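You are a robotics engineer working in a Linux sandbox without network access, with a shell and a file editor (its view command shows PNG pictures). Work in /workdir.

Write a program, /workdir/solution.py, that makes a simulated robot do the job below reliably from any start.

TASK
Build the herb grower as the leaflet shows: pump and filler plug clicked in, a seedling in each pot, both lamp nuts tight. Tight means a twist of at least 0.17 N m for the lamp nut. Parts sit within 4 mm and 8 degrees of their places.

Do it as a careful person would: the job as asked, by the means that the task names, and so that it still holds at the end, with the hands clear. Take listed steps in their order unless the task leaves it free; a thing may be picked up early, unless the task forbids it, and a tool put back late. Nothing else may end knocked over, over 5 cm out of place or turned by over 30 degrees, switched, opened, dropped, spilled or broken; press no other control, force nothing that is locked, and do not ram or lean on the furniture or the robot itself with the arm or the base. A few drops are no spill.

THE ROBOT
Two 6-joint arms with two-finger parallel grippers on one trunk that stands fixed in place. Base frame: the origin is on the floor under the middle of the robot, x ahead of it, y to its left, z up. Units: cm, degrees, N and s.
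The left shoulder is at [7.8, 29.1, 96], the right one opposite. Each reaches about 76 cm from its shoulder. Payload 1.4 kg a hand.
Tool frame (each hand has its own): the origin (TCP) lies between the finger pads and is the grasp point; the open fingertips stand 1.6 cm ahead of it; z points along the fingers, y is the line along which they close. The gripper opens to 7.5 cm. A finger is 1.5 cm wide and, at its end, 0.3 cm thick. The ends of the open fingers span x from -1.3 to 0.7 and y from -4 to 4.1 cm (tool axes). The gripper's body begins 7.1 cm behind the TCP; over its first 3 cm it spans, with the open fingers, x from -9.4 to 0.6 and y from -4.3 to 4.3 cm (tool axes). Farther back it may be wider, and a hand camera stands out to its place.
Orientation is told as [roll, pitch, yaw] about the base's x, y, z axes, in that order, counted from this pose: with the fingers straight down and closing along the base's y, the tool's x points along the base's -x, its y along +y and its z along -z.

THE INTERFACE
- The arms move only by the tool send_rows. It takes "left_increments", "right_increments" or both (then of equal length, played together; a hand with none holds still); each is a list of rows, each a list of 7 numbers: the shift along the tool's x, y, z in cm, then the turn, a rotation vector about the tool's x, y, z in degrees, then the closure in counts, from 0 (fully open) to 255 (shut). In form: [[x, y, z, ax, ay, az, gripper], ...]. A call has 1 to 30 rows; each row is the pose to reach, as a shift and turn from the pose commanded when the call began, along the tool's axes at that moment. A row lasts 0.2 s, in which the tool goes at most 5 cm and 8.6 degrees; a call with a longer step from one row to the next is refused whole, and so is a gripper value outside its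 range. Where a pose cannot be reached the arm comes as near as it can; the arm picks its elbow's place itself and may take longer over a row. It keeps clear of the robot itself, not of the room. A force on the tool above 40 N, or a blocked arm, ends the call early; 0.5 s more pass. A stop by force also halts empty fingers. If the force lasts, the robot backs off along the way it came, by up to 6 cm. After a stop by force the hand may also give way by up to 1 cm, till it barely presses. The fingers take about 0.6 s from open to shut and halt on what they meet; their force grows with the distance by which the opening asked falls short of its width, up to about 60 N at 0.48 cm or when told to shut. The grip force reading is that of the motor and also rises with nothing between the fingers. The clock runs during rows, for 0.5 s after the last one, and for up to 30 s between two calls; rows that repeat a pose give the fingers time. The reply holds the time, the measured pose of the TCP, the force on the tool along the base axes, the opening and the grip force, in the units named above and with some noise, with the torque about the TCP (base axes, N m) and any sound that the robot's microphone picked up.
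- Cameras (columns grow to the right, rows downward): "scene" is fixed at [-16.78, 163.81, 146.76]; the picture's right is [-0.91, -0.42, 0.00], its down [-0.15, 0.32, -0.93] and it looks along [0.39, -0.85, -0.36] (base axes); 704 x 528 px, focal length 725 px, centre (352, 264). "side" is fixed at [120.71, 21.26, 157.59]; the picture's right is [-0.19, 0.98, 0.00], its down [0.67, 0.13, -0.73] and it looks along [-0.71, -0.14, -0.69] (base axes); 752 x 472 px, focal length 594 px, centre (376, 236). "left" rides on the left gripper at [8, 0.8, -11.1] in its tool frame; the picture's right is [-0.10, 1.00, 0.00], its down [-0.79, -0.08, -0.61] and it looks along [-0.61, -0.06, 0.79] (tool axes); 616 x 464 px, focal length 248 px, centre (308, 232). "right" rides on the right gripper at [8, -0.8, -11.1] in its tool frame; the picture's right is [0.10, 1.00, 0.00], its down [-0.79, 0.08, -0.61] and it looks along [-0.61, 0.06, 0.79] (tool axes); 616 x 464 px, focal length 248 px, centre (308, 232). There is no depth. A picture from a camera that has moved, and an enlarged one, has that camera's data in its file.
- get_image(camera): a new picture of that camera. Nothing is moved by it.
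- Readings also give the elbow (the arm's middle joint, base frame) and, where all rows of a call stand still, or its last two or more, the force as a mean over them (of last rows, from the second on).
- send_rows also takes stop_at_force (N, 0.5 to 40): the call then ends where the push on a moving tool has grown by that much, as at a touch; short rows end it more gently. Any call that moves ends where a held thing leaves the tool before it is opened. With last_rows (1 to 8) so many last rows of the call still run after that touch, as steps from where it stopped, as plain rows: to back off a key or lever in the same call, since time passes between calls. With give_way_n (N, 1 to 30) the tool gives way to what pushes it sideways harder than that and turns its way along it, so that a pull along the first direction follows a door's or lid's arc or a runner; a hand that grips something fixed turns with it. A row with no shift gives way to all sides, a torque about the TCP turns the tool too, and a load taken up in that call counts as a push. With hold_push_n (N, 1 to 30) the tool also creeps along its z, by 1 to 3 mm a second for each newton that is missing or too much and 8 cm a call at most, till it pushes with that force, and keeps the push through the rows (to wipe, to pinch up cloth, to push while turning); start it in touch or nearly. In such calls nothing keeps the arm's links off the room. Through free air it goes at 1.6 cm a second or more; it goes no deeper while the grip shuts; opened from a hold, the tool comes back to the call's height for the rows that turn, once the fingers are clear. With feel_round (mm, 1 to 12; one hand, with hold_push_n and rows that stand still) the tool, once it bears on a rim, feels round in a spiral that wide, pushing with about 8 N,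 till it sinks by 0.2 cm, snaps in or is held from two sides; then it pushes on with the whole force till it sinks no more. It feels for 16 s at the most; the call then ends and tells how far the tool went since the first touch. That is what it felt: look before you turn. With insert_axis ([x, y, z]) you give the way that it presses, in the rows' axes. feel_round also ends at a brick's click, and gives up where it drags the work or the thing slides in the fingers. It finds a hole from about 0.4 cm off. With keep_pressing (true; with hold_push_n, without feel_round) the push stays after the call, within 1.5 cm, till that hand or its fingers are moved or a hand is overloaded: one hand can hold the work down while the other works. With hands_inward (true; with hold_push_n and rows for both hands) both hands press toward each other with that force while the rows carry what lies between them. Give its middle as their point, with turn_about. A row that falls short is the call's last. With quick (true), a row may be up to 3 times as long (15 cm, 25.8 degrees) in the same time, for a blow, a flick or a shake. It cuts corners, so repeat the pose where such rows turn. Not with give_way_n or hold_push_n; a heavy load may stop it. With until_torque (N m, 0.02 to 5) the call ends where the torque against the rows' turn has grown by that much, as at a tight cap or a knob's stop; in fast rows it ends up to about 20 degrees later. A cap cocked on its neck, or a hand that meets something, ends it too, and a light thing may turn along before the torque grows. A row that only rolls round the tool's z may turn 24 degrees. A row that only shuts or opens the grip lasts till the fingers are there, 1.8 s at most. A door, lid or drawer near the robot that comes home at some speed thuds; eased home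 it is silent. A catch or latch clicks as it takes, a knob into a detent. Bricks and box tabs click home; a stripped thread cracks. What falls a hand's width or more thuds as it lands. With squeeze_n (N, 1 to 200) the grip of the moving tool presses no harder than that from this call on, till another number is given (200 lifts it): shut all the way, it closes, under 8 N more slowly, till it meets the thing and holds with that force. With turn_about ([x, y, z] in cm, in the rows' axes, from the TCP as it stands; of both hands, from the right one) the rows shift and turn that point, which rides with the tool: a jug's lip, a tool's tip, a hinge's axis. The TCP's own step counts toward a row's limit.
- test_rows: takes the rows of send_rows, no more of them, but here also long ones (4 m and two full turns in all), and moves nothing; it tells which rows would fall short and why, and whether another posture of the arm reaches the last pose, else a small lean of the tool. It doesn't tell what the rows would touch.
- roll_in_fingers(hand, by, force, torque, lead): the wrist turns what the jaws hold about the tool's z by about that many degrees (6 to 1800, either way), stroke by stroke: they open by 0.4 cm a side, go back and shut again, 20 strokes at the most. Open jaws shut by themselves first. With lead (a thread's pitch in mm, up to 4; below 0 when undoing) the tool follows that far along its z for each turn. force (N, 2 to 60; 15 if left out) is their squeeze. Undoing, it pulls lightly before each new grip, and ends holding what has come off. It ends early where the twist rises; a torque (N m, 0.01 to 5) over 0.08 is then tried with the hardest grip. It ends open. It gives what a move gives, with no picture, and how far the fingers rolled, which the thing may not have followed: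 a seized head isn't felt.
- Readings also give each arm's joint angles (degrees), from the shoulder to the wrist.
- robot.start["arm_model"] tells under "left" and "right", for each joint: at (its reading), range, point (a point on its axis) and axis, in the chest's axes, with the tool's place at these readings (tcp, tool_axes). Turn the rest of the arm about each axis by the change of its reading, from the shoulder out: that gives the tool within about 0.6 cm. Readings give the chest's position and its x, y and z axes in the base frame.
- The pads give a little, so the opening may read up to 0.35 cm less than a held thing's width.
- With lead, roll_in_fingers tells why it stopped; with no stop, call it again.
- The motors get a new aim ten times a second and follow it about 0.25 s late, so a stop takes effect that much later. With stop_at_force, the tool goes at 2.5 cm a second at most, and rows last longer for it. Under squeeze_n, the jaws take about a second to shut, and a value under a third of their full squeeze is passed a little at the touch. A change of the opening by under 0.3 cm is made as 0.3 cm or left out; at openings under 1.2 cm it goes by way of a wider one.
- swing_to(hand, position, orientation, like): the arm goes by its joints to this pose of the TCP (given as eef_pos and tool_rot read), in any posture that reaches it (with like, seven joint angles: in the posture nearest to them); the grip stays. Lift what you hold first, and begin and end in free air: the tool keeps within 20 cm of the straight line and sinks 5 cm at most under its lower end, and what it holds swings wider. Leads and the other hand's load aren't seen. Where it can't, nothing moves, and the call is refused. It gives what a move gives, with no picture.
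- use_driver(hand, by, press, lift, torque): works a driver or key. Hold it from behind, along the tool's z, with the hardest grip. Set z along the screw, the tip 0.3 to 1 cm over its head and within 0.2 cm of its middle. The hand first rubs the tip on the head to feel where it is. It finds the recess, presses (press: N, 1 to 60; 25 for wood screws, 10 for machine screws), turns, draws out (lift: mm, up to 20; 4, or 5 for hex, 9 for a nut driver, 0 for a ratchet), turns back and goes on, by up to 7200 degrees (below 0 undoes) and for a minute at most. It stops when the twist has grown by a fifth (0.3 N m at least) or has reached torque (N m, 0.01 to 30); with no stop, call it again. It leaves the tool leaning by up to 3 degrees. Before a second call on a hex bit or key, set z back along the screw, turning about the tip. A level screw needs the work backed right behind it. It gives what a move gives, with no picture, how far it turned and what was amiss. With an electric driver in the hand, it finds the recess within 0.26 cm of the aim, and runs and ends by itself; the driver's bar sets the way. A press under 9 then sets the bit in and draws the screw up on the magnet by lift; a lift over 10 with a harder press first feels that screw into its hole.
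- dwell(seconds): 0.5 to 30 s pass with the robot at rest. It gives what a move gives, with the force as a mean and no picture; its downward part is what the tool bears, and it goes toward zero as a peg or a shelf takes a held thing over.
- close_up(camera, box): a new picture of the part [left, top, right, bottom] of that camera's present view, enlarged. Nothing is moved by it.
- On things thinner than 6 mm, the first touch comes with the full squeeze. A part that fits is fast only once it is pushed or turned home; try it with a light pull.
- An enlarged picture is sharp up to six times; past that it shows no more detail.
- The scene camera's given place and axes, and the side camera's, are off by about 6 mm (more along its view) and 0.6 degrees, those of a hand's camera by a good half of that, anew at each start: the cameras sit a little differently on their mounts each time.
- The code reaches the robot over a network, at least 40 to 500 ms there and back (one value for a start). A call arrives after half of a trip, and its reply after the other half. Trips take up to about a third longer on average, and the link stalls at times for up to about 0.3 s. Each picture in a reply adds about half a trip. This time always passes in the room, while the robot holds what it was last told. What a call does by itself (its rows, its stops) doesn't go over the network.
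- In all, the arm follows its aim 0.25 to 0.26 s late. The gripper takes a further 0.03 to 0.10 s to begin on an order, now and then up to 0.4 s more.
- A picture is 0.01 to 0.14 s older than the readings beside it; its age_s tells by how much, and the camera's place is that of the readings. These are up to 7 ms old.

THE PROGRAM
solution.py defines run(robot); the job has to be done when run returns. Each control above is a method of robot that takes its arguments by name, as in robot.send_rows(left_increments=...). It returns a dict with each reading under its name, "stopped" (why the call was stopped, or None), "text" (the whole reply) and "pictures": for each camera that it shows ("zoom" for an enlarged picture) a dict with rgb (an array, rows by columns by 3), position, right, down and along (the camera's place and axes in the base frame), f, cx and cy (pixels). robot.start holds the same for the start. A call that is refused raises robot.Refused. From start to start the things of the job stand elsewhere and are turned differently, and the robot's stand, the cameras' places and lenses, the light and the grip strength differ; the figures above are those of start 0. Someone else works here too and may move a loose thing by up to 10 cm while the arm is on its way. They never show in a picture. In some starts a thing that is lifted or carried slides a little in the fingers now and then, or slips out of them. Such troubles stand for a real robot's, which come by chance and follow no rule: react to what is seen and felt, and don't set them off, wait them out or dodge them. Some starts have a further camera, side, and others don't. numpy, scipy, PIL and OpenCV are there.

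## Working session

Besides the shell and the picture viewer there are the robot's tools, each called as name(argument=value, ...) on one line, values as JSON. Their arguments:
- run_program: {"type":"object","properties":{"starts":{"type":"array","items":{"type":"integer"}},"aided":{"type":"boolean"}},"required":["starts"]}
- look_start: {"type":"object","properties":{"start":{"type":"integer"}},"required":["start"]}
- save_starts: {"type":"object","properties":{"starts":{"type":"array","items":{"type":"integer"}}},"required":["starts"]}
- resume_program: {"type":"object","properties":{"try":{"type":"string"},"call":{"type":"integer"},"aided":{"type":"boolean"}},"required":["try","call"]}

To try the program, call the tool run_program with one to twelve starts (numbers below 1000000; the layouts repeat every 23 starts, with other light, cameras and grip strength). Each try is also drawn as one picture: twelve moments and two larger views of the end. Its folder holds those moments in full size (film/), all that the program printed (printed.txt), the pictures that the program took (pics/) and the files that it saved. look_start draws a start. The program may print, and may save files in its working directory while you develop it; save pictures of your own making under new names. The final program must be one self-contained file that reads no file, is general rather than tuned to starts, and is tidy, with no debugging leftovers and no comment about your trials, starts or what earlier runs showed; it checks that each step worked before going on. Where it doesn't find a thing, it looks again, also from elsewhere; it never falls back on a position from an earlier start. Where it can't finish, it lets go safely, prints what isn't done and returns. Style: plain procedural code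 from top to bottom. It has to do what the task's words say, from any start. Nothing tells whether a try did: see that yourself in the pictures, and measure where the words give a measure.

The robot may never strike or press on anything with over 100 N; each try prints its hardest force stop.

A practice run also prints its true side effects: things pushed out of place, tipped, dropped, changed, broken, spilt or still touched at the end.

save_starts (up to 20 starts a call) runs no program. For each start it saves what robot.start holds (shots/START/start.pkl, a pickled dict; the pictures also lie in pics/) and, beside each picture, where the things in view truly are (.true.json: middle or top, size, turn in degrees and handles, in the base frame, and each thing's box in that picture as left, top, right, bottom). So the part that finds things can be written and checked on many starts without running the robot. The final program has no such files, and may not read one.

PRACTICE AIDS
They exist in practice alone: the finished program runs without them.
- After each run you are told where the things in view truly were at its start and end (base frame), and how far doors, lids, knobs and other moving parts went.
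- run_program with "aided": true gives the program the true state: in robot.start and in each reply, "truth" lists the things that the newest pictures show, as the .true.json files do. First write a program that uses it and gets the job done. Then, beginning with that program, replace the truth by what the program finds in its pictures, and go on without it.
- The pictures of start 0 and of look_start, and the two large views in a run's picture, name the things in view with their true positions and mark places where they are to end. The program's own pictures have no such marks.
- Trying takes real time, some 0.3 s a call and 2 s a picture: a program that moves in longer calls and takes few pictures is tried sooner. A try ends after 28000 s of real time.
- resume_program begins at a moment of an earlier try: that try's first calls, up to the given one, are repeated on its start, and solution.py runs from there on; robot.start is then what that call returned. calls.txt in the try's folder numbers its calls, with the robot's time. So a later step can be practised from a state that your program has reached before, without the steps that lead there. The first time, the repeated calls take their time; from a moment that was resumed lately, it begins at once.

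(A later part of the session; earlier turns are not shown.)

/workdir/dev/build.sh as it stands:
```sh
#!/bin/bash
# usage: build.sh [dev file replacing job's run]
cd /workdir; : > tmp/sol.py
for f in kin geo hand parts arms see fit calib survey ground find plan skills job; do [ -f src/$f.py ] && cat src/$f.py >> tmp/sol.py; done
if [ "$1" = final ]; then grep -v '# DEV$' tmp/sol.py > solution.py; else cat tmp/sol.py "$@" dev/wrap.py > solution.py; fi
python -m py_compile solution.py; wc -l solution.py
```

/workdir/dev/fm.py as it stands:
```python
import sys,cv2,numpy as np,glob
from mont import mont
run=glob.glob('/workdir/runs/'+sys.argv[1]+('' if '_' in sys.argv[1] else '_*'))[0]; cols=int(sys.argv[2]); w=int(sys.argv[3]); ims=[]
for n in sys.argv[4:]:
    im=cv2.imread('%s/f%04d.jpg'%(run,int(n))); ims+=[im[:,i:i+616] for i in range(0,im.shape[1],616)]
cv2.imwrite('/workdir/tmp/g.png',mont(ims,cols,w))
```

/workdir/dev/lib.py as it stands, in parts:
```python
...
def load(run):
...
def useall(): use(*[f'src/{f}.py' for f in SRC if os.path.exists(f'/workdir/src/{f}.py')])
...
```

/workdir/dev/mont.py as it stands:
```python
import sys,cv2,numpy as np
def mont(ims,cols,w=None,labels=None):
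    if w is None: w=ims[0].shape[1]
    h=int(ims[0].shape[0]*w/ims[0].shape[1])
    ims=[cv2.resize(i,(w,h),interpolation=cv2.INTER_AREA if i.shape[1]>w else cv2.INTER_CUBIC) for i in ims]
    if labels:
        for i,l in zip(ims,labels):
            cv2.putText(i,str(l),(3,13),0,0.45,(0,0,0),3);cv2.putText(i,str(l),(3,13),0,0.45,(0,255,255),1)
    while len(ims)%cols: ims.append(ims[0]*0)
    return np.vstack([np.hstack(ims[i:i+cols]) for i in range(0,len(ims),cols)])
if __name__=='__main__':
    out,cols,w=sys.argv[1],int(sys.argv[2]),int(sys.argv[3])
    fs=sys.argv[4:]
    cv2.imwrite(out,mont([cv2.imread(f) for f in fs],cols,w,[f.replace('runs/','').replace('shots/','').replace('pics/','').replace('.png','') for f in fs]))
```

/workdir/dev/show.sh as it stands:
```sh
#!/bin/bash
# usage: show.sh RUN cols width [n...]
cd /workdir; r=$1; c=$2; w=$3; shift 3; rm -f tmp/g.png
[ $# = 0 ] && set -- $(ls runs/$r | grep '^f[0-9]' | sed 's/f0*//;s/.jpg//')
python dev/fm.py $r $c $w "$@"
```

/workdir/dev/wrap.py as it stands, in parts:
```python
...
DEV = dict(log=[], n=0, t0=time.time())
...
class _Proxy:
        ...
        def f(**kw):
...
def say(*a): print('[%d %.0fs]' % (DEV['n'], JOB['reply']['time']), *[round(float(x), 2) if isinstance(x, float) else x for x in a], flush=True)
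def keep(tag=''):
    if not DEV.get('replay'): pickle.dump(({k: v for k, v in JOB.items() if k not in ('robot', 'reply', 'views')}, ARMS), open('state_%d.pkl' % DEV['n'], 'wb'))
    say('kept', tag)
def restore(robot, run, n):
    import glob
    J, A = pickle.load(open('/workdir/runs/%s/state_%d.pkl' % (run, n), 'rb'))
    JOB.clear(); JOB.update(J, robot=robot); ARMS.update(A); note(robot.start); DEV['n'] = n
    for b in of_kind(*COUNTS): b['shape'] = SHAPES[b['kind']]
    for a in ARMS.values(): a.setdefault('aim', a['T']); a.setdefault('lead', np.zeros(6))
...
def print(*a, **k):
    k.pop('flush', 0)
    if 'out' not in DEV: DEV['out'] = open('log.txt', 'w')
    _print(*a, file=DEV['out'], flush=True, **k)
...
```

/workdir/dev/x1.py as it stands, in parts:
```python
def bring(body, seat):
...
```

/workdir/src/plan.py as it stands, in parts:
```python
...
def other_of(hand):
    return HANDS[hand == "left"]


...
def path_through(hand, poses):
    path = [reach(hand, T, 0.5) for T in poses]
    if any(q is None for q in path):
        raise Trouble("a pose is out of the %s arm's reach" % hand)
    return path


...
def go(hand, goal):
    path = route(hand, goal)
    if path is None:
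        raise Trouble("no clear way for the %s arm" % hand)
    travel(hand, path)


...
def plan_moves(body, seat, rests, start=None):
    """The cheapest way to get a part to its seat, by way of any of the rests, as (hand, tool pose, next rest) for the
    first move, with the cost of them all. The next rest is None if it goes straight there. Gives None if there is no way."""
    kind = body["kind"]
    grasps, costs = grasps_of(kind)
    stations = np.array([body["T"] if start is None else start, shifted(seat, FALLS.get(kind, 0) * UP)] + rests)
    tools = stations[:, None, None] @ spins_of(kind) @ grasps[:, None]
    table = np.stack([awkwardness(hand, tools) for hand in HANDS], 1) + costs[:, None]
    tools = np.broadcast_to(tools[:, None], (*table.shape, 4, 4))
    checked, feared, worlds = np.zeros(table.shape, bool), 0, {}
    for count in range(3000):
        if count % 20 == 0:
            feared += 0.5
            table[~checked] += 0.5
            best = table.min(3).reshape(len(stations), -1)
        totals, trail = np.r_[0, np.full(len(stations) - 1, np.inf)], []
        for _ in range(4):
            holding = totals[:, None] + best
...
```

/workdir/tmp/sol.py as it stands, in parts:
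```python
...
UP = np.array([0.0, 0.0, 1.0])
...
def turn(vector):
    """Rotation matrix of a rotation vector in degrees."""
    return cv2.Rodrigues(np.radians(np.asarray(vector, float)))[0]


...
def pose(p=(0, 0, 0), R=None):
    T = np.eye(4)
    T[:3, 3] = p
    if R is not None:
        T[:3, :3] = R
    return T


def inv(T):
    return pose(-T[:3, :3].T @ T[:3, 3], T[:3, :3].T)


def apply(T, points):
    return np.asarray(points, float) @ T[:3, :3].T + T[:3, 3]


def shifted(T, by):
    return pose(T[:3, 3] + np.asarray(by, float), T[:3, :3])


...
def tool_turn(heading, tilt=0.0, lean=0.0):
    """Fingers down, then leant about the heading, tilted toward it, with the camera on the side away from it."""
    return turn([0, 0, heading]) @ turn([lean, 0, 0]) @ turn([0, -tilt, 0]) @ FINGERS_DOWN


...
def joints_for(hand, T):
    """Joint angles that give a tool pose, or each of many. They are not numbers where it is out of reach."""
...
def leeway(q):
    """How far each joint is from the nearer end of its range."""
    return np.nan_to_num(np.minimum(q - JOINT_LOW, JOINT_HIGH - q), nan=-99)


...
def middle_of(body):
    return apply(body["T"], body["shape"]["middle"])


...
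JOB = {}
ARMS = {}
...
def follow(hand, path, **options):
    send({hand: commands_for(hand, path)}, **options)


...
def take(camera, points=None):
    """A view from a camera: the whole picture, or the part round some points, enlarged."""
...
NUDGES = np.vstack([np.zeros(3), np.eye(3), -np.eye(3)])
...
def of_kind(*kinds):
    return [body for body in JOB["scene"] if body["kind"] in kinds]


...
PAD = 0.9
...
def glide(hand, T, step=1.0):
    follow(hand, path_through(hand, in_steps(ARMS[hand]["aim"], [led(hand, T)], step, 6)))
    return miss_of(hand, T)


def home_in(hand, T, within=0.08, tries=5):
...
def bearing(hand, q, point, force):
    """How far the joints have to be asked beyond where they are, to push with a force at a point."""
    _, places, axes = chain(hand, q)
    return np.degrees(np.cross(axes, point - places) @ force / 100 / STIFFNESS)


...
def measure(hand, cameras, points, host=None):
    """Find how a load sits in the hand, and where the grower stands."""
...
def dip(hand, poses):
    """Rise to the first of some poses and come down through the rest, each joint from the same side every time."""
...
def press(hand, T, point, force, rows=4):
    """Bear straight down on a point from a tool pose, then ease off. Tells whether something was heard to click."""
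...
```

View /workdir/tmp/g.png

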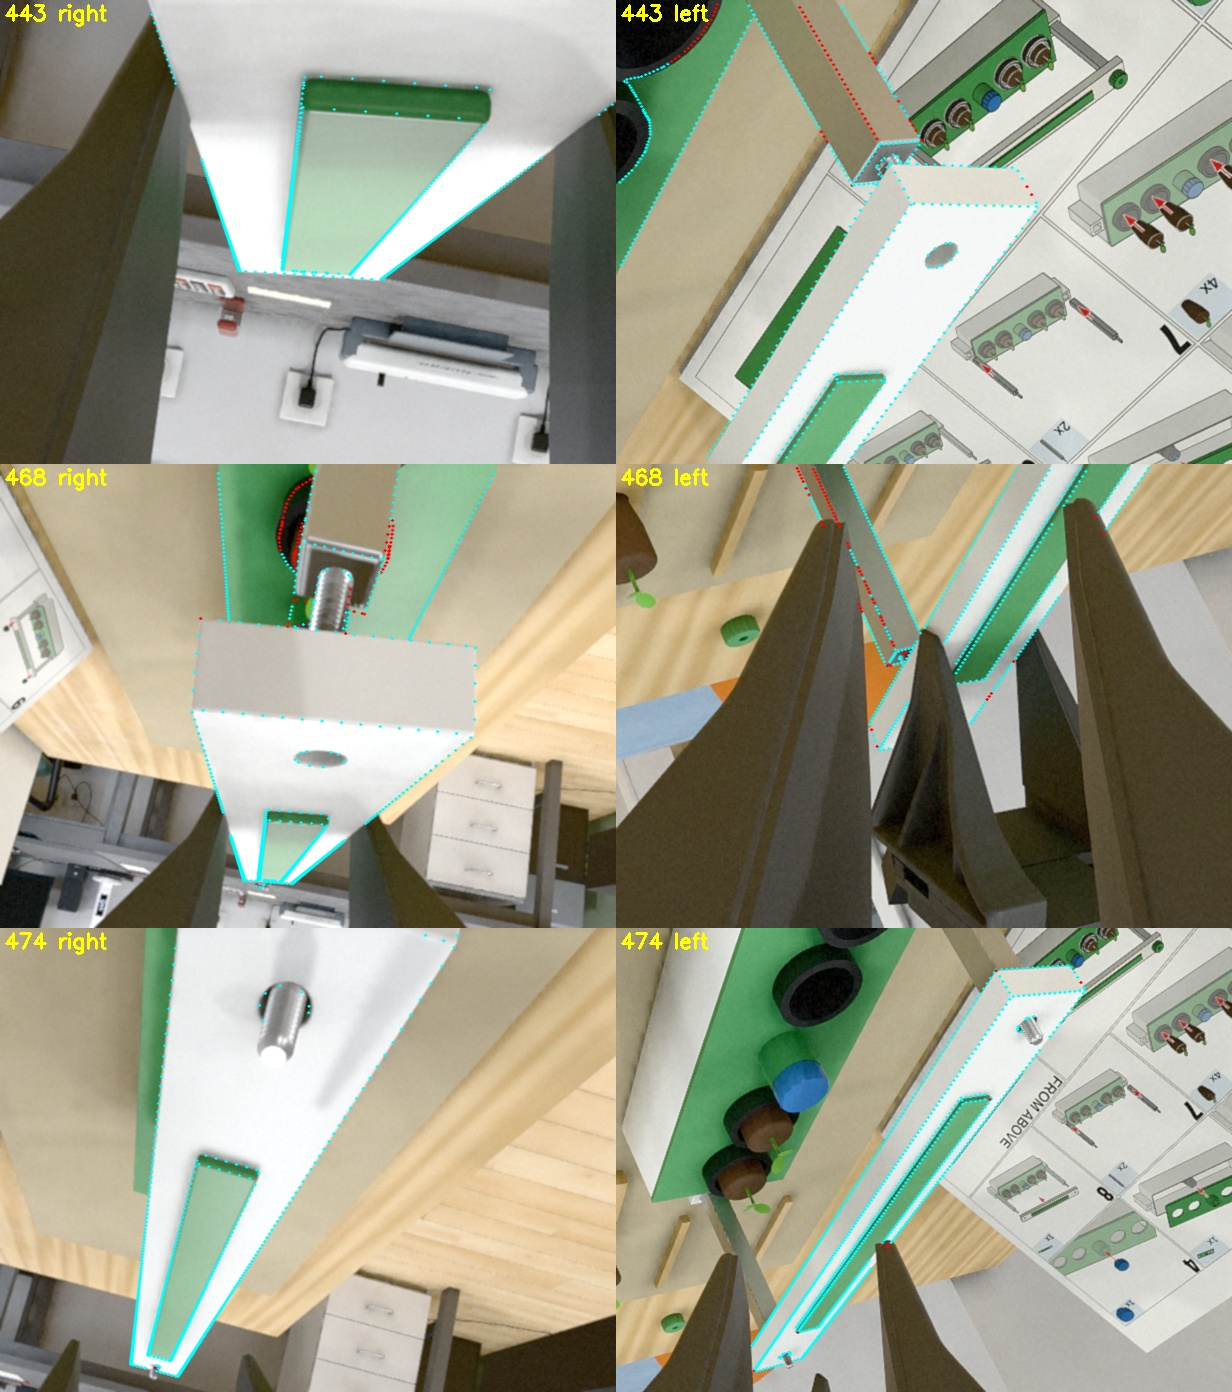

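```bash
cd /workdir && cat > dev/t22.py <<'E'
from lib import *
useall()
for h,p in [('right',(52,-2.7)),('left',(52,27.7)),('right',(52,2.3)),('right',(57,-12.7)),('right',(52,-12.7)),('left',(47,57.7)),('left',(47,27.3)),('left',(45.7,34.9)),('left',(24.3,56.3))]:
    o=[]
    for tilt in range(0,71,10):
        H=np.arange(-180,181,5)
        T=np.array([pose([*p,94.6],tool_turn(a,tilt))@pose(-PAD*UP) for a in H])
        q=joints_for(h,T); ok=(leeway(q)>[8,8,14,10,10,10]).all(1)
        o.append('%d: %s'%(tilt,'-' if not ok.any() else '%d..%d(%d)'%(H[ok].min(),H[ok].max(),5*ok.sum())))
    print(h,p,*o)
E
python dev/t22.py; python - <<'E'
import pickle
s,L=pickle.load(open('/workdir/runs/022_start0/log.pkl','rb'))
for t in L[-1][2]['truth']+L[-2][2]['truth']:
    if 'lamp' in t['name']: print(t)
E
```

```text
right (52, -2.7) 0: - 10: - 20: - 30: -10..75(90) 40: -30..90(125) 50: -35..95(135) 60: -35..100(140) 70: -40..100(145)
left (52, 27.7) 0: - 10: - 20: -65..60(130) 30: -75..70(150) 40: -75..70(150) 50: -75..70(150) 60: -75..70(150) 70: -75..70(150)
right (52, 2.3) 0: - 10: - 20: - 30: 25..45(25) 40: -10..80(95) 50: -20..90(115) 60: -30..100(135) 70: -30..100(135)
right (57, -12.7) 0: - 10: - 20: - 30: -20..60(85) 40: -40..75(120) 50: -45..85(135) 60: -50..85(140) 70: -50..90(145)
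right (52, -12.7) 0: - 10: - 20: -25..65(95) 30: -45..85(135) 40: -50..90(145) 50: -50..90(145) 60: -50..90(145) 70: -50..90(145)
left (47, 57.7) 0: - 10: - 20: -10..80(95) 30: -30..95(130) 40: -35..100(140) 50: -35..105(145) 60: -35..105(145) 70: -35..105(145)
left (47, 27.3) 0: -115..110(30) 10: -85..75(165) 20: -85..80(170) 30: -85..75(165) 40: -85..75(165) 50: -80..75(160) 60: -80..70(155) 70: -75..70(150)
left (45.7, 34.9) 0: -105..120(60) 10: -80..95(180) 20: -75..90(170) 30: -75..90(170) 40: -75..85(165) 50: -70..85(160) 60: -70..80(155) 70: -65..80(150)
left (24.3, 56.3) 0: -60..170(235) 10: -50..165(220) 20: -45..155(205) 30: -35..145(185) 40: -30..140(175) 50: -25..135(165) 60: -20..130(155) 70: -10..120(110)
{'name': 'lamp post', 'centre': [52.0, 27.7, 85.9], 'size': [1.4, 1.4, 17.2], 'yaw': -90.0, 'tilt': 0, 'foot_top_z': [77.3, 94.5]}
{'name': 'lamp post', 'centre': [52.0, -2.7, 85.9], 'size': [1.4, 1.4, 17.2], 'yaw': -90.0, 'tilt': 0, 'foot_top_z': [77.3, 94.5]}
{'name': 'lamp bar', 'centre': [52.0, 12.5, 93.1], 'size': [33.6, 3.8, 1.6], 'yaw': -90.0, 'tilt': 0, 'foot_top_z': [92.3, 93.9]}
{'name': 'lamp nut', 'centre': [59.3, -38.0, 74.6], 'size': [2.5, 2.4, 1.2], 'yaw': 166.0, 'tilt': 0, 'foot_top_z': [74.0, 75.2]}
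{'name': 'lamp nut', 'centre': [39.7, -8.2, 75.5], 'size': [2.5, 2.4, 1.2], 'yaw': 44.0, 'tilt': 0, 'foot_top_z': [74.9, 76.1]}
{'name': 'lamp post', 'centre': [52.0, 27.7, 85.9], 'size': [1.4, 1.4, 17.2], 'yaw': -90.0, 'tilt': 0, 'foot_top_z': [77.3, 94.5]}
{'name': 'lamp post', 'centre': [52.0, -2.7, 85.9], 'size': [1.4, 1.4, 17.2], 'yaw': -90.0, 'tilt': 0, 'foot_top_z': [77.3, 94.5]}
{'name': 'lamp bar', 'centre': [52.0, 12.5, 93.1], 'size': [33.6, 3.8, 1.6], 'yaw': -90.0, 'tilt': 0, 'foot_top_z': [92.3, 93.9]}
{'name': 'lamp nut', 'centre': [59.3, -38.0, 74.6], 'size': [2.5, 2.4, 1.2], 'yaw': 166.0, 'tilt': 0, 'foot_top_z': [74.0, 75.2]}
{'name': 'lamp nut', 'centre': [39.7, -8.2, 75.5], 'size': [2.5, 2.4, 1.2], 'yaw': 44.0, 'tilt': 0, 'foot_top_z': [74.9, 76.1]}
```

```bash
cd /workdir && python - <<'E'
s=open('src/plan.py').read()
s=s.replace('''    tools = np.broadcast_to(tools[:, None], (*table.shape, 4, 4))
''','''    if kind == "nut" and seat[2, 3] > JOB["table"] + 10:
        table[1, :, grasps[:, 2, :3] @ tool_turn(0, 45)[2] < 0.99] = np.inf
    tools = np.broadcast_to(tools[:, None], (*table.shape, 4, 4))
''')
open('src/plan.py','w').write(s)
E
cat >> dev/x1.py <<'E'
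def nut_truth(nut):
    take('left', middle_of(nut)[None] + 2 * NUDGES); take('right', middle_of(nut)[None] + 2 * NUDGES)
    L = [t for t in DEV['truth'] if t['name'] == 'lamp nut']
    t = min(L, key=lambda t: math.dist(middle_of(nut), t['centre']))
    return '%s yaw %s tilt %s' % (t['centre'], t['yaw'], t['tilt'])
def arc_of(hand, post):
    arm = ARMS[hand]; top = apply(post['T'], 16.7 * UP)
    H = np.arange(-180, 181, 5)
    base = np.degrees(np.arctan2(*inv(arm['grasp'])[1::-1, 2]))
    ok = (leeway(joints_for(hand, np.array([pose(top, turn((a - base) * UP)) @ inv(arm['grasp']) for a in H]))) > [8, 8, 14, 12, 12, 12]).all(1)
    return H[ok].max() - base, H[ok].min() - base
E
cat > dev/x2.py <<'E'
def run(robot):
    restore(robot, '022_start0', 474)
    tank = of_kind('tank')[0]
    for post in of_kind('post'): post['T'] = tank['T'] @ pose([15.2 * np.sign(apply(inv(tank['T']), post['T'][:3, 3])[0]), 0, 2.4])
    nut = min(of_kind('nut'), key=lambda b: b['T'][0, 3]); seat = pose([15.2, 0, 18.63])
    post = min(of_kind('post'), key=lambda b: b['T'][1, 3])
    hand = bring(nut, seat); arm = ARMS[hand]
    first, last = arc_of(hand, post); say('arc', first, last)
    tip = 17.15 * UP
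    go(hand, joints_for(hand, pose(apply(post['T'], tip) + 2 * UP, turn(first * UP)) @ inv(arm['grasp'])))
    keep('over stud')
    for _ in range(2):
        T = pose(apply(post['T'], tip), turn(first * UP)) @ inv(arm['grasp'])
        home_in(hand, shifted(T, 0.5 * UP), 0.06)
        measure(hand, [hand, other_of(hand)], apply(post['T'], tip)[None])
    keep('hover')
    T = pose(apply(post['T'], tip), turn(first * UP)) @ inv(arm['grasp'])
    say('dip', dip(hand, [shifted(T, h * UP) for h in (0.9, 0.6, 0.3, 0.1, -0.1, -0.3, -0.5)]), nut['T'][:3, 3] - apply(post['T'], tip), arm['force'], nut_truth(nut))
    press(hand, arm['T'], nut['T'][:3, 3], 6)
    say('pressed', nut['T'][:3, 3] - apply(post['T'], tip), nut_truth(nut))
    keep('on stud')
    z = nut['T'][2, 3]; c = apply(post['T'], tip) * [1, 1, 0] + z * UP
    path = path_through(hand, [pose(c, turn(a * UP)) @ inv(arm['grasp']) for a in np.linspace(first, last, 18)])
    follow(hand, [q + bearing(hand, q, c, -3 * UP) for q in path])
    say('turned', nut['T'][:3, 3] - apply(post['T'], tip), arm['force'], arm['moment'], nut_truth(nut))
    keep('turned')
E
dev/build.sh dev/x1.py dev/x2.py
```

```text
1814 solution.py
```

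resume_program(try="022_start0", call=474, aided=true)

```text
start 0: the program ran to its end; ended at 807 s after 10 calls; force stops 0; side effects: hg nut1 is still touched; picture: runs/023_start0/film.png
truly, at the start (base frame, cm): grower tank middle [52.0, 12.5, 77.9], turned -90.0 degrees; pot deck middle [64.5, 39.5, 76.4], turned -90.0 degrees; grow pot middle [42.3, 58.2, 75.8], turned 177.0 degrees; seedling plug middle [41.0, -22.0, 78.2], turned -85.0 degrees; grow pot middle [54.0, 43.0, 77.0], turned -90.0 degrees; seedling plug middle [46.2, -14.8, 78.2], turned -53.0 degrees; grow pot middle [43.6, 36.9, 77.0], turned -158.0 degrees; seedling plug middle [37.6, -27.7, 77.3], turned -103.0 degrees; grow pot middle [42.2, 14.3, 77.0], turned -91.0 degrees; seedling plug middle [66.8, -31.1, 77.3], turned -44.0 degrees; lamp post middle [60.6, -17.5, 76.4], turned -90.0 degrees; lamp post middle [60.6, -24.0, 76.4], turned -90.0 degrees; lamp bar middle [66.8, 5.0, 75.7], turned -90.0 degrees; water pump middle [48.1, 51.5, 76.2], turned -147.0 degrees; filler plug middle [37.0, 44.8, 74.9], turned 141.0 degrees; lamp nut middle [57.6, -10.5, 75.5], turned -115.0 degrees
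truly, at the end (base frame, cm): grower tank middle [52.0, 12.5, 77.9], turned -90.0 degrees; pot deck middle [52.0, 12.4, 81.7], turned -90.0 degrees; grow pot middle [52.2, 23.0, 80.2], turned 90.0 degrees; seedling plug middle [41.0, -22.0, 78.2], turned -85.0 degrees; grow pot middle [52.0, 17.7, 80.2], turned -4.0 degrees; seedling plug middle [46.2, -14.8, 78.2], turned -53.0 degrees; grow pot middle [52.2, 7.2, 80.2], turned 18.0 degrees; seedling plug middle [52.2, 7.1, 81.8], turned -94.0 degrees; grow pot middle [52.1, 1.9, 80.2], turned 120.0 degrees; seedling plug middle [52.1, 1.9, 81.8], turned -22.0 degrees; lamp post middle [52.0, 27.7, 85.9], turned -90.0 degrees; lamp post middle [52.0, -2.7, 85.9], turned -90.0 degrees; lamp bar middle [52.0, 12.5, 93.1], turned -90.0 degrees; filler plug middle [52.0, 12.4, 83.6], turned -167.0 degrees; lamp nut middle [59.3, -38.0, 74.6], turned 166.0 degrees; lamp nut middle [39.5, -8.0, 79.7], turned 44.0 degrees
^^^^^^^^^^^^^^^^^^^^^^^^^^^^^^^^^^^^^^^^^^^^^^^^^^^^^^
  File "solution.py", line 1215, in go
    path = route(hand, goal)
  File "solution.py", line 1179, in route
    if all(map(clear, chance.permutation([q for a, b in legs for q in by_joints(hand, a, b, 1.5, 5)]))):
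                                                                      ~~~~~~~~~^^^^^^^^^^^^^^^^^^^^
  File "solution.py", line 500, in by_joints
    count = max(1, math.ceil(4 * np.max([np.divide(gap(A, B), (length, degrees)) for A, B in zip(poses, poses[1:])])))
                   ~~~~~~~~~^^^^^^^^^^^^^^^^^^^^^^^^^^^^^^^^^^^^^^^^^^^^^^^^^^^^^^^^^^^^^^^^^^^^^^^^^^^^^^^^^^^^^^^^^
ValueError: cannot convert float NaN to integer

real 20 s, cpu 2 s
```

```bash
cd /workdir && cat runs/023_start0/log.txt | cut -c1-260; ls runs/023_start0/pics | tail -14
```

```text
   plan nut 20.9 69 
      l 0 [39.7  -8.13 74.83] tilt 0 th 40 c3.8 [-45.  44. 102.  -4. -16. -21.] 
      l 1 [52.12 27.72 93.52] tilt 0 th 40 c5.1 [  5.  23.  88.  41. -29. -42.]
[475 794s] resync (0.7543995032803077, 1.3524005117311242)
[477 799s]   refit nut n228 m0.83 err [ 0.06 -0.03 -0.08] tilt 0.7/0 |
[478 801s]    home [-0.04  0.02 -0.32  0.26  0.14  0.15] [-0.7  0.1  0.8]
[479 801s]    home [-0.02 -0.04  0.02  0.06  0.09 -0.14] [-1.2  2.9  1.4]
[480 802s]    home [-0.13 -0.09  0.04 -0.01 -0.02 -0.05] [-3.3  2.6  2.4]
[481 803s]    home [-0.02  0.03 -0.02 -0.01 -0.01  0.05] [-1.4  0.5  1.7]
[482 804s]    fingers 2.31 59.4 [0.26 0.2  0.79]
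[483 805s]    fingers 2.31 60.0 [-0.26  0.13  0.77]
[484 807s] arc 54.92 -35.08
Traceback (most recent call last):
  File "solution.py", line 1810, in run
    try: _run(_Proxy(robot))
         ~~~~^^^^^^^^^^^^^^^
  File "solution.py", line 1741, in run
    go(hand, joints_for(hand, pose(apply(post['T'], tip) + 2 * UP, turn(first * UP)) @ inv(arm['grasp'])))
    ~~^^^^^^^^^^^^^^^^^^^^^^^^^^^^^^^^^^^^^^^^^^^^^^^^^^^^^^^^^^^^^^^^^^^^^^^^^^^^^^^^^^^^^^^^^^^^^^^^^^^^
  File "solution.py", line 1215, in go
    path = route(hand, goal)
  File "solution.py", line 1179, in route
    if all(map(clear, chance.permutation([q for a, b in legs for q in by_joints(hand, a, b, 1.5, 5)]))):
                                                                      ~~~~~~~~~^^^^^^^^^^^^^^^^^^^^
  File "solution.py", line 500, in by_joints
    count = max(1, math.ceil(4 * np.max([np.divide(gap(A, B), (length, degrees)) for A, B in zip(poses, poses[1:])])))
                   ~~~~~~~~~^^^^^^^^^^^^^^^^^^^^^^^^^^^^^^^^^^^^^^^^^^^^^^^^^^^^^^^^^^^^^^^^^^^^^^^^^^^^^^^^^^^^^^^^^
ValueError: cannot convert float NaN to integer

528_zoom.json
528_zoom.png
531_zoom.json
531_zoom.png
```

```bash
cd /workdir && sed -i "s|post = min(of_kind('post'), key=lambda b: b\['T'\]\[1, 3\])|post = max(of_kind('post'), key=lambda b: b['T'][1, 3])|" dev/x2.py && dev/build.sh dev/x1.py dev/x2.py
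```

```text
1814 solution.py
```

resume_program(try="022_start0", call=474, aided=true)

```text
start 0: the program ran to its end; ended at 835 s after 34 calls; force stops 0; side effects: hg nut1 is still touched; picture: runs/024_start0/film.png
truly, at the start (base frame, cm): grower tank middle [52.0, 12.5, 77.9], turned -90.0 degrees; pot deck middle [64.5, 39.5, 76.4], turned -90.0 degrees; grow pot middle [42.3, 58.2, 75.8], turned 177.0 degrees; seedling plug middle [41.0, -22.0, 78.2], turned -85.0 degrees; grow pot middle [54.0, 43.0, 77.0], turned -90.0 degrees; seedling plug middle [46.2, -14.8, 78.2], turned -53.0 degrees; grow pot middle [43.6, 36.9, 77.0], turned -158.0 degrees; seedling plug middle [37.6, -27.7, 77.3], turned -103.0 degrees; grow pot middle [42.2, 14.3, 77.0], turned -91.0 degrees; seedling plug middle [66.8, -31.1, 77.3], turned -44.0 degrees; lamp post middle [60.6, -17.5, 76.4], turned -90.0 degrees; lamp post middle [60.6, -24.0, 76.4], turned -90.0 degrees; lamp bar middle [66.8, 5.0, 75.7], turned -90.0 degrees; water pump middle [48.1, 51.5, 76.2], turned -147.0 degrees; filler plug middle [37.0, 44.8, 74.9], turned 141.0 degrees; lamp nut middle [57.6, -10.5, 75.5], turned -115.0 degrees
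truly, at the end (base frame, cm): grower tank middle [52.0, 12.5, 77.9], turned -90.0 degrees; pot deck middle [52.0, 12.4, 81.7], turned -90.0 degrees; grow pot middle [52.2, 23.0, 80.2], turned 90.0 degrees; seedling plug middle [41.0, -22.0, 78.2], turned -85.0 degrees; grow pot middle [52.0, 17.7, 80.2], turned -4.0 degrees; seedling plug middle [46.2, -14.8, 78.2], turned -53.0 degrees; grow pot middle [52.2, 7.2, 80.2], turned 18.0 degrees; seedling plug middle [52.2, 7.1, 81.8], turned -94.0 degrees; grow pot middle [52.1, 1.9, 80.2], turned 120.0 degrees; seedling plug middle [52.1, 1.9, 81.8], turned -22.0 degrees; lamp post middle [52.3, 27.7, 85.9], turned -90.0 degrees; lamp post middle [52.0, -2.8, 85.9], turned -90.0 degrees; lamp bar middle [52.3, 12.4, 93.1], turned -91.0 degrees; filler plug middle [52.0, 12.4, 83.6], turned -167.0 degrees; lamp nut middle [59.3, -38.0, 74.6], turned 166.0 degrees; lamp nut middle [51.9, 28.4, 94.9], turned 38.0 degrees
real 79 s, cpu 3 s
```

```bash
cd /workdir && cat runs/024_start0/log.txt | cut -c1-260 | tail -n +11; ls runs/024_start0/pics/*.png | tail -14
```

```text
[483 806s] arc 114.8 -30.2
[485 814s] kept over stud
[486 815s]    home [ 0.01  0.11  0.11 -0.   -0.72  0.11] [ 1.9 -0.3  0. ]
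[487 816s]    home [-0.    0.08  0.33  0.11 -0.21  0.27] [-2.5  1.7 -1.1]
[488 816s]    home [ 0.02 -0.   -0.15  0.1   0.05 -0.03] [-6.1  2.5 -1.5]
[489 817s]    home [-0.02  0.03 -0.24  0.16  0.19 -0.  ] [-0.1  0.1 -0.8]
[490 818s]    home [-0.06 -0.01 -0.23  0.19  0.25 -0.04] [-0.1 -0.6  1.3]
[492 818s]   refit nut n178 m0.70 err [ 0.11  0.4  -0.31] tilt 5.5/0 | tank n10 m0.82 err [0.1  0.03 0.01] tilt 0.0/0 | post n123 m0.80 err [ 0.03  0.   -0.04] tilt 0.2/0 | post n0 m0.00 err [ 0.04  0.01 -0.03] tilt 0.0/0 |
[492 818s]   grasp changed [-0.15 -0.02  0.36] [-0.18  5.38  0.16] eye (0.06436933238908892, 0.011756017261480461)
[493 819s]    home [ 0.01 -0.2   0.5  -0.37 -0.6   0.06] [ 4.  -1.3  1. ]
[494 820s]    home [ 0.04 -0.07  0.29 -0.22 -0.18 -0.32] [ 0.5  0.6 -0.6]
[495 821s]    home [-0.02 -0.03 -0.09 -0.01  0.04  0.05] [-4.2  2.4 -2.1]
[496 822s]    home [-0.04 -0.04 -0.13 -0.01  0.02  0.07] [ 0.1  0.4 -0.1]
[497 822s]    home [-0.   -0.04 -0.04 -0.03 -0.01  0.  ] [ 2.2 -1.2  0.7]
[499 822s]   refit nut n194 m0.68 err [ 0.3   0.53 -0.56] tilt 11.2/6 | tank n10 m0.82 err [0.12 0.01 0.02] tilt 0.0/0 | post n121 m0.82 err [ 0.06  0.04 -0.04] tilt 0.1/0 | post n0 m0.00 err [ 0.04  0.01 -0.03] tilt 0.0/0 |
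[499 822s]   grasp changed [-0.05  0.01  0.42] [ 0.2  11.2  -0.25] eye (0.06467625097295757, 0.020511887706793526)
[499 822s] kept hover
[502 826s] dip [-0.08 -0.04 -0.37 -0.02  0.84 -0.38] [ 0.09  0.05 -0.12] [ 0.6 -0.8 -0.4] [51.9, 27.1, 95.3] yaw -177.0 tilt 17
[503 828s]  pressed 6 [ 0.08 -0.13  0.4   0.07 -0.51 -0.11] [-3.5  2.3 -1.9]
[505 828s] pressed [-0.01  0.18 -0.53] [51.8, 27.1, 95.0] yaw -177.0 tilt 17
[505 828s] kept on stud
[508 835s] turned [-0.03  0.08 -0.64] [-4.2 -2.2  0.6] [-0.02  0.    0.  ] [51.9, 28.4, 94.9] yaw 38.0 tilt 17
[508 835s] kept turned
runs/024_start0/pics/529_zoom.png
runs/024_start0/pics/532_zoom.png
runs/024_start0/pics/546_zoom.png
runs/024_start0/pics/547_zoom.png
runs/024_start0/pics/553_zoom.png
runs/024_start0/pics/554_zoom.png
runs/024_start0/pics/556_zoom.png
runs/024_start0/pics/557_zoom.png
runs/024_start0/pics/559_zoom.png
runs/024_start0/pics/560_zoom.png
runs/024_start0/pics/563_zoom.png
runs/024_start0/pics/564_zoom.png
```

```bash
cd /workdir && dev/show.sh 024_start0 2 616 477 492 499
```

```text
(no output)
```

View /workdir/tmp/g.png

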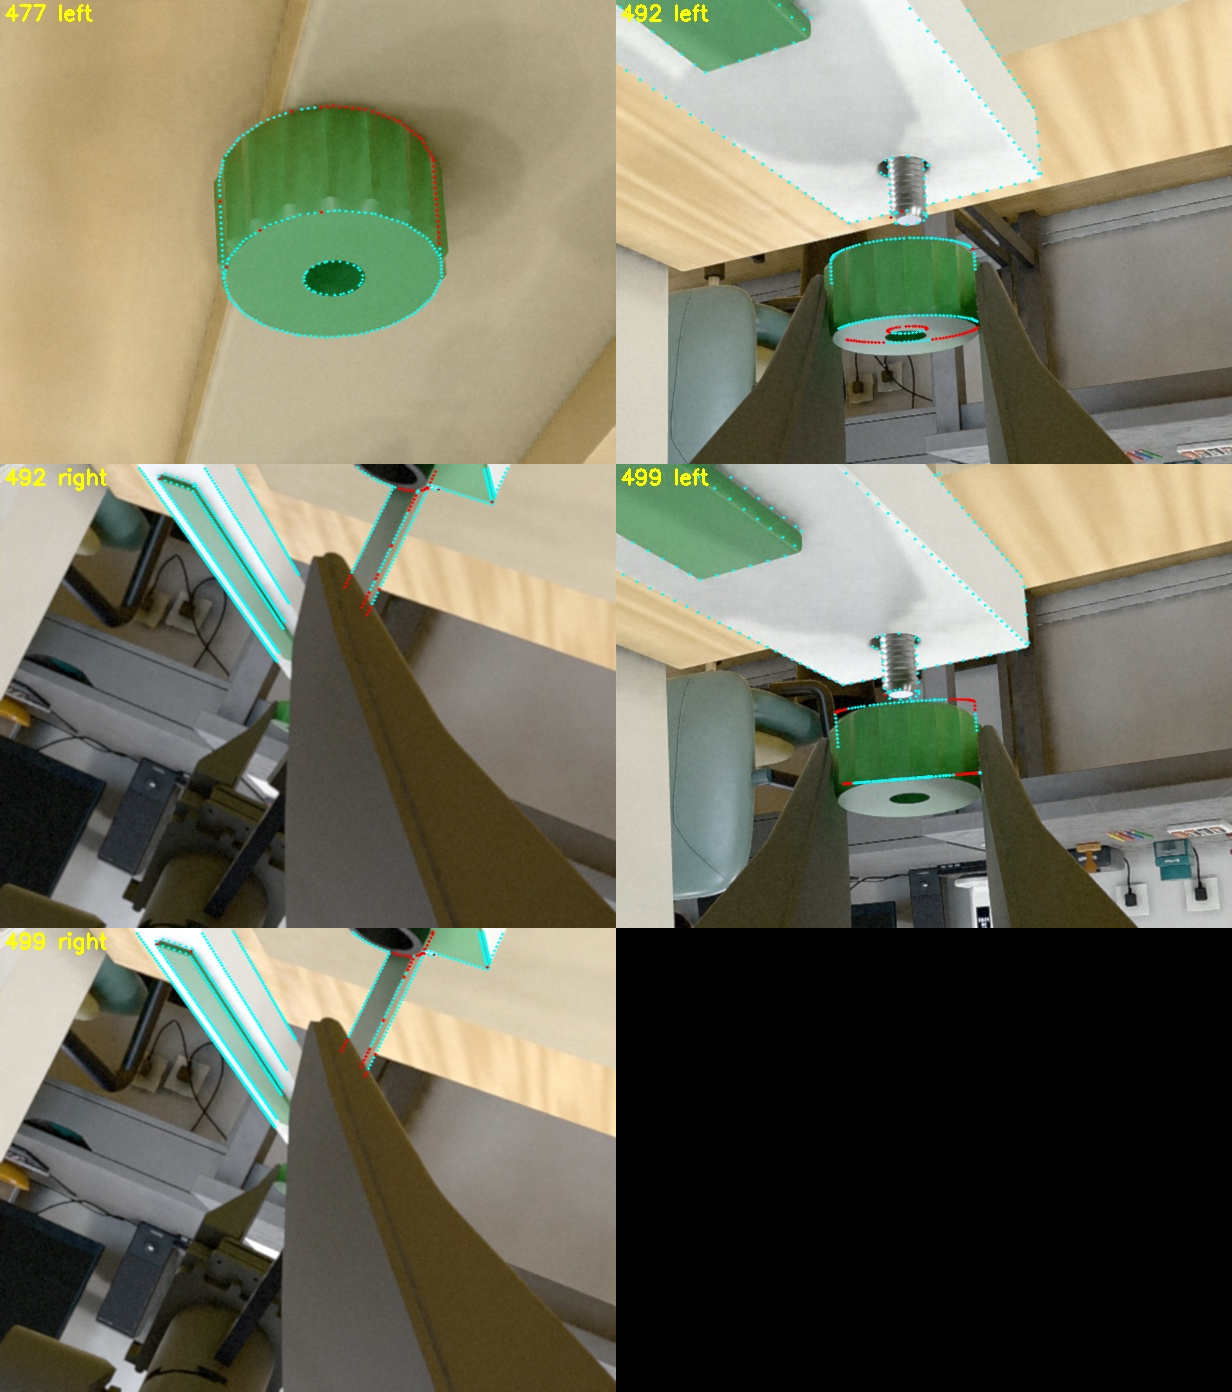

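```bash
cd /workdir && cat > dev/x2.py <<'E'
def run(robot):
    restore(robot, '024_start0', 485)
    tank = of_kind('tank')[0]; hand = 'left'; arm = ARMS[hand]; nut = arm['load']
    post = max(of_kind('post'), key=lambda b: b['T'][1, 3])
    first, last = arc_of(hand, post); say('arc', first, last)
    tip = 17.15 * UP; top = apply(post['T'], tip)
    T = pose(top, turn(first * UP)) @ inv(arm['grasp'])
    home_in(hand, shifted(T, 0.5 * UP), 0.06)
    say('hover', nut['T'][:3, 3] - top, nut_truth(nut)); keep('hover')
    say('dip', dip(hand, [shifted(T, h * UP) for h in (0.9, 0.6, 0.3, 0.1, -0.1, -0.3, -0.5, -0.7)]), nut['T'][:3, 3] - top, arm['force'], nut_truth(nut))
    press(hand, arm['T'], nut['T'][:3, 3], 6)
    say('pressed', nut['T'][:3, 3] - top, nut_truth(nut))
    keep('on stud')
    z = nut['T'][2, 3]; c = top * [1, 1, 0] + z * UP
    for a0, a1 in ((first, first - 45), (first - 45, first - 90), (first - 90, last)):
        path = path_through(hand, [pose(c, turn(a * UP)) @ inv(arm['grasp']) for a in np.linspace(a0, a1, 7)])
        follow(hand, [q + bearing(hand, q, c, -3 * UP) for q in path])
        say('turned', nut['T'][:3, 3] - top, arm['force'], arm['moment'], nut_truth(nut))
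    keep('turned')
    say('lift', glide(hand, shifted(arm['T'], 1.5 * UP), 0.4), arm['force'], nut_truth(nut))
E
dev/build.sh dev/x1.py dev/x2.py
```

```text
1808 solution.py
```

resume_program(try="024_start0", call=485, aided=true)

```text
start 0: the program ran to its end; ended at 833 s after 24 calls; force stops 0; side effects: hg nut1 is still touched; picture: runs/025_start0/film.png
truly, at the start (base frame, cm): grower tank middle [52.0, 12.5, 77.9], turned -90.0 degrees; pot deck middle [64.5, 39.5, 76.4], turned -90.0 degrees; grow pot middle [42.3, 58.2, 75.8], turned 177.0 degrees; seedling plug middle [41.0, -22.0, 78.2], turned -85.0 degrees; grow pot middle [54.0, 43.0, 77.0], turned -90.0 degrees; seedling plug middle [46.2, -14.8, 78.2], turned -53.0 degrees; grow pot middle [43.6, 36.9, 77.0], turned -158.0 degrees; seedling plug middle [37.6, -27.7, 77.3], turned -103.0 degrees; grow pot middle [42.2, 14.3, 77.0], turned -91.0 degrees; seedling plug middle [66.8, -31.1, 77.3], turned -44.0 degrees; lamp post middle [60.6, -17.5, 76.4], turned -90.0 degrees; lamp post middle [60.6, -24.0, 76.4], turned -90.0 degrees; lamp bar middle [66.8, 5.0, 75.7], turned -90.0 degrees; water pump middle [48.1, 51.5, 76.2], turned -147.0 degrees; filler plug middle [37.0, 44.8, 74.9], turned 141.0 degrees; lamp nut middle [57.6, -10.5, 75.5], turned -115.0 degrees
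truly, at the end (base frame, cm): grower tank middle [52.0, 12.5, 77.9], turned -90.0 degrees; pot deck middle [52.0, 12.4, 81.7], turned -90.0 degrees; grow pot middle [52.2, 23.0, 80.2], turned 90.0 degrees; seedling plug middle [41.0, -22.0, 78.2], turned -85.0 degrees; grow pot middle [52.0, 17.7, 80.2], turned -4.0 degrees; seedling plug middle [46.2, -14.8, 78.2], turned -53.0 degrees; grow pot middle [52.2, 7.2, 80.2], turned 18.0 degrees; seedling plug middle [52.2, 7.1, 81.8], turned -94.0 degrees; grow pot middle [52.1, 1.9, 80.2], turned 120.0 degrees; seedling plug middle [52.1, 1.9, 81.8], turned -22.0 degrees; lamp post middle [52.0, 27.7, 85.9], turned -90.0 degrees; lamp post middle [52.0, -2.7, 85.9], turned -90.0 degrees; lamp bar middle [52.0, 12.5, 93.1], turned -90.0 degrees; filler plug middle [52.0, 12.4, 83.6], turned -167.0 degrees; lamp nut middle [59.3, -38.0, 74.6], turned 166.0 degrees; lamp nut middle [52.2, 27.6, 96.9], turned 39.0 degrees
real 58 s, cpu 1 s
```

```bash
cd /workdir && cat runs/025_start0/log.txt | cut -c1-260
```

```text
[485 814s] arc 114.8 -30.2
[486 815s]    home [ 0.01  0.11  0.17 -0.   -0.72  0.11] [ 1.6 -1.1  0.9]
[487 816s]    home [-0.    0.    0.22  0.02 -0.18  0.17] [ 1.9 -0.2  0.6]
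[488 816s]    home [ 0.03  0.02  0.24  0.09 -0.26  0.21] [ 0.8 -0.6 -1.5]
[489 817s]    home [-0.03 -0.01  0.07  0.16  0.19 -0.01] [-1.2  0.6 -0.5]
[491 817s] hover [0.04 0.   0.43] [52.1, 27.6, 95.6] yaw -176.0 tilt 0
[491 817s] kept hover
[494 820s] dip [-0.17 -0.19 -0.7  -0.13  1.22 -0.61] [0.2 0.2 0. ] [ 2.8 -0.7  2.8] [52.3, 27.9, 95.1] yaw -175.0 tilt 1
[495 822s]  pressed 6 [ 0.05 -0.04  0.04  0.04 -0.32  0.11] [-0.8 -0.3  1. ]
[497 822s] pressed [ 0.14  0.24 -0.04] [52.2, 27.9, 95.1] yaw -175.0 tilt 1
[497 822s] kept on stud
[500 825s] turned [ 0.2  -0.08 -0.1 ] [ 1.6 -1.4  4.5] [0.01 0.04 0.02] [52.3, 27.6, 95.1] yaw 139.0 tilt 1
[503 827s] turned [ 0.02 -0.19 -0.06] [1.6 0.3 2.7] [ 0.   -0.01  0.  ] [52.1, 27.5, 95.1] yaw 94.0 tilt 1
[506 830s] turned [-0.04 -0.17 -0.09] [-2.4 -1.6  2.2] [ 0.03 -0.02  0.03] [52.1, 27.5, 95.1] yaw 39.0 tilt 1
[506 830s] kept turned
[509 833s] lift [-0.14 -0.04 -0.27 -0.09  0.46 -0.23] [1.8 1.4 0.1] [52.2, 27.6, 96.9] yaw 39.0 tilt 1
```

```bash
cd /workdir && cat > dev/pm.py <<'E'
import sys,cv2,glob
from mont import mont
fs=sorted(f for f in glob.glob('/workdir/runs/%s/pics/*.png'%sys.argv[1]) if '/000_' not in f)
fs=eval('fs['+sys.argv[4]+']')
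print([f.split('/')[-1] for f in fs])
cv2.imwrite('/workdir/tmp/g.png',mont([cv2.imread(f) for f in fs],int(sys.argv[2]),int(sys.argv[3])))
E
rm -f tmp/g.png; python dev/pm.py 025_start0 3 560 -14:-2:2; python - <<'E'
import pickle
s,L=pickle.load(open('/workdir/runs/025_start0/log.pkl','rb'))
for n,k,r in L:
    if n=='close_up' and k['camera']=='left': print([(t['name'][5:],t['centre']) for t in r['truth'] if 'lamp' in t['name'] and t['centre'][1]>10])
E
```

```text
['546_zoom.png', '549_zoom.png', '552_zoom.png', '555_zoom.png', '558_zoom.png', '562_zoom.png']
[('post', [52.0, 27.7, 85.9]), ('bar', [52.0, 12.5, 93.1]), ('nut', [52.1, 27.6, 95.6])]
[('post', [52.1, 27.7, 85.9]), ('bar', [52.1, 12.5, 93.1]), ('nut', [52.3, 27.9, 95.1])]
[('post', [52.0, 27.7, 85.9]), ('bar', [52.0, 12.5, 93.1]), ('nut', [52.2, 27.9, 95.1])]
[('post', [52.0, 27.7, 85.9]), ('bar', [52.0, 12.5, 93.1]), ('nut', [52.3, 27.6, 95.1])]
[('post', [52.0, 27.8, 85.9]), ('bar', [52.0, 12.6, 93.1]), ('nut', [52.1, 27.5, 95.1])]
[('post', [52.1, 27.8, 85.9]), ('bar', [52.1, 12.7, 93.1]), ('nut', [52.1, 27.5, 95.1])]
[('post', [52.0, 27.7, 85.9]), ('bar', [52.0, 12.5, 93.1]), ('nut', [52.2, 27.6, 96.9])]
```

View /workdir/tmp/g.png

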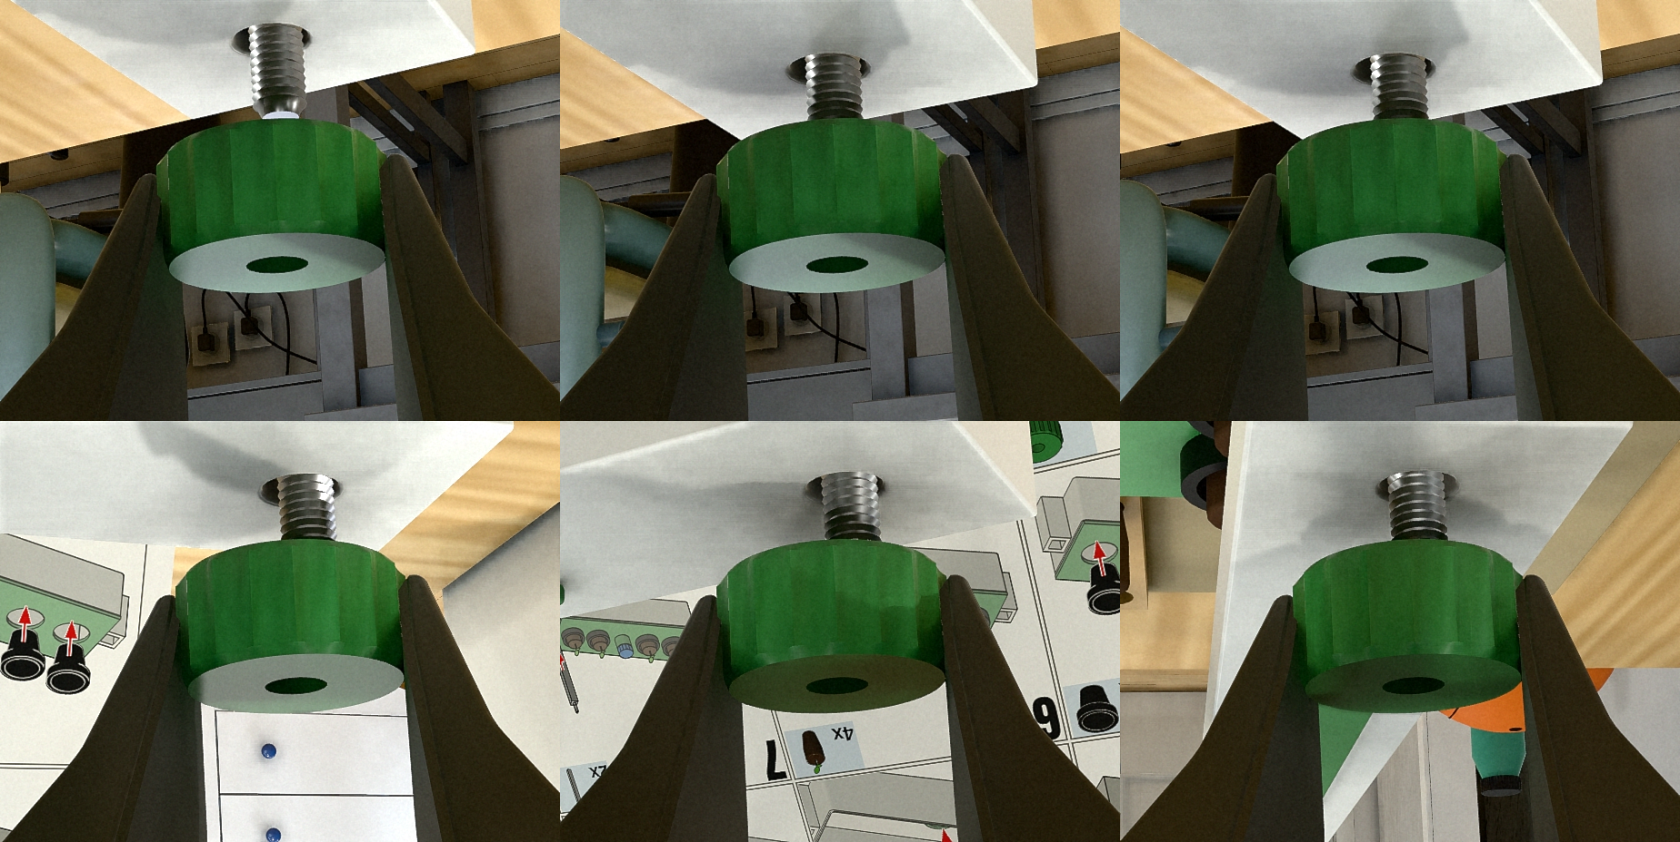

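```bash
cd /workdir && cat > dev/x2.py <<'E'
def run(robot):
    restore(robot, '025_start0', 491)
    tank = of_kind('tank')[0]; hand = 'left'; arm = ARMS[hand]; nut = arm['load']
    post = max(of_kind('post'), key=lambda b: b['T'][1, 3])
    first, last = arc_of(hand, post); say('arc', first, last)
    tip = 17.15 * UP; top = apply(post['T'], tip); say('top', top); top[:2] = 52.0, 27.72
    T = pose(top, turn(first * UP)) @ inv(arm['grasp'])
    for i in range(5):
        m = dip(hand, [shifted(T, h * UP) for h in (0.9, 0.6, 0.3, 0.1, -0.1, -0.3, -0.5)])
        say('dip', m, nut['T'][:3, 3] - top, arm['force'], nut_truth(nut))
        if nut['T'][2, 3] - top[2] < -0.12: break
        arm['lead'][:2] += 0.8 * m[:2]
    press(hand, arm['T'], nut['T'][:3, 3], 6)
    say('pressed', nut['T'][:3, 3] - top, nut_truth(nut))
    keep('on stud')
    z = nut['T'][2, 3]; c = top * [1, 1, 0] + z * UP
    for a0, a1 in ((first, first - 45), (first - 45, first - 90), (first - 90, last)):
        path = path_through(hand, [pose(c, turn(a * UP)) @ inv(arm['grasp']) for a in np.linspace(a0, a1, 7)])
        follow(hand, [q + bearing(hand, q, c, -3 * UP) for q in path])
        say('turned', nut['T'][:3, 3] - top, arm['force'], arm['moment'], nut_truth(nut))
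    keep('turned')
    say('lift', glide(hand, shifted(arm['T'], 1.0 * UP), 0.4), arm['force'], nut_truth(nut))
E
dev/build.sh dev/x1.py dev/x2.py
```

```text
1810 solution.py
```

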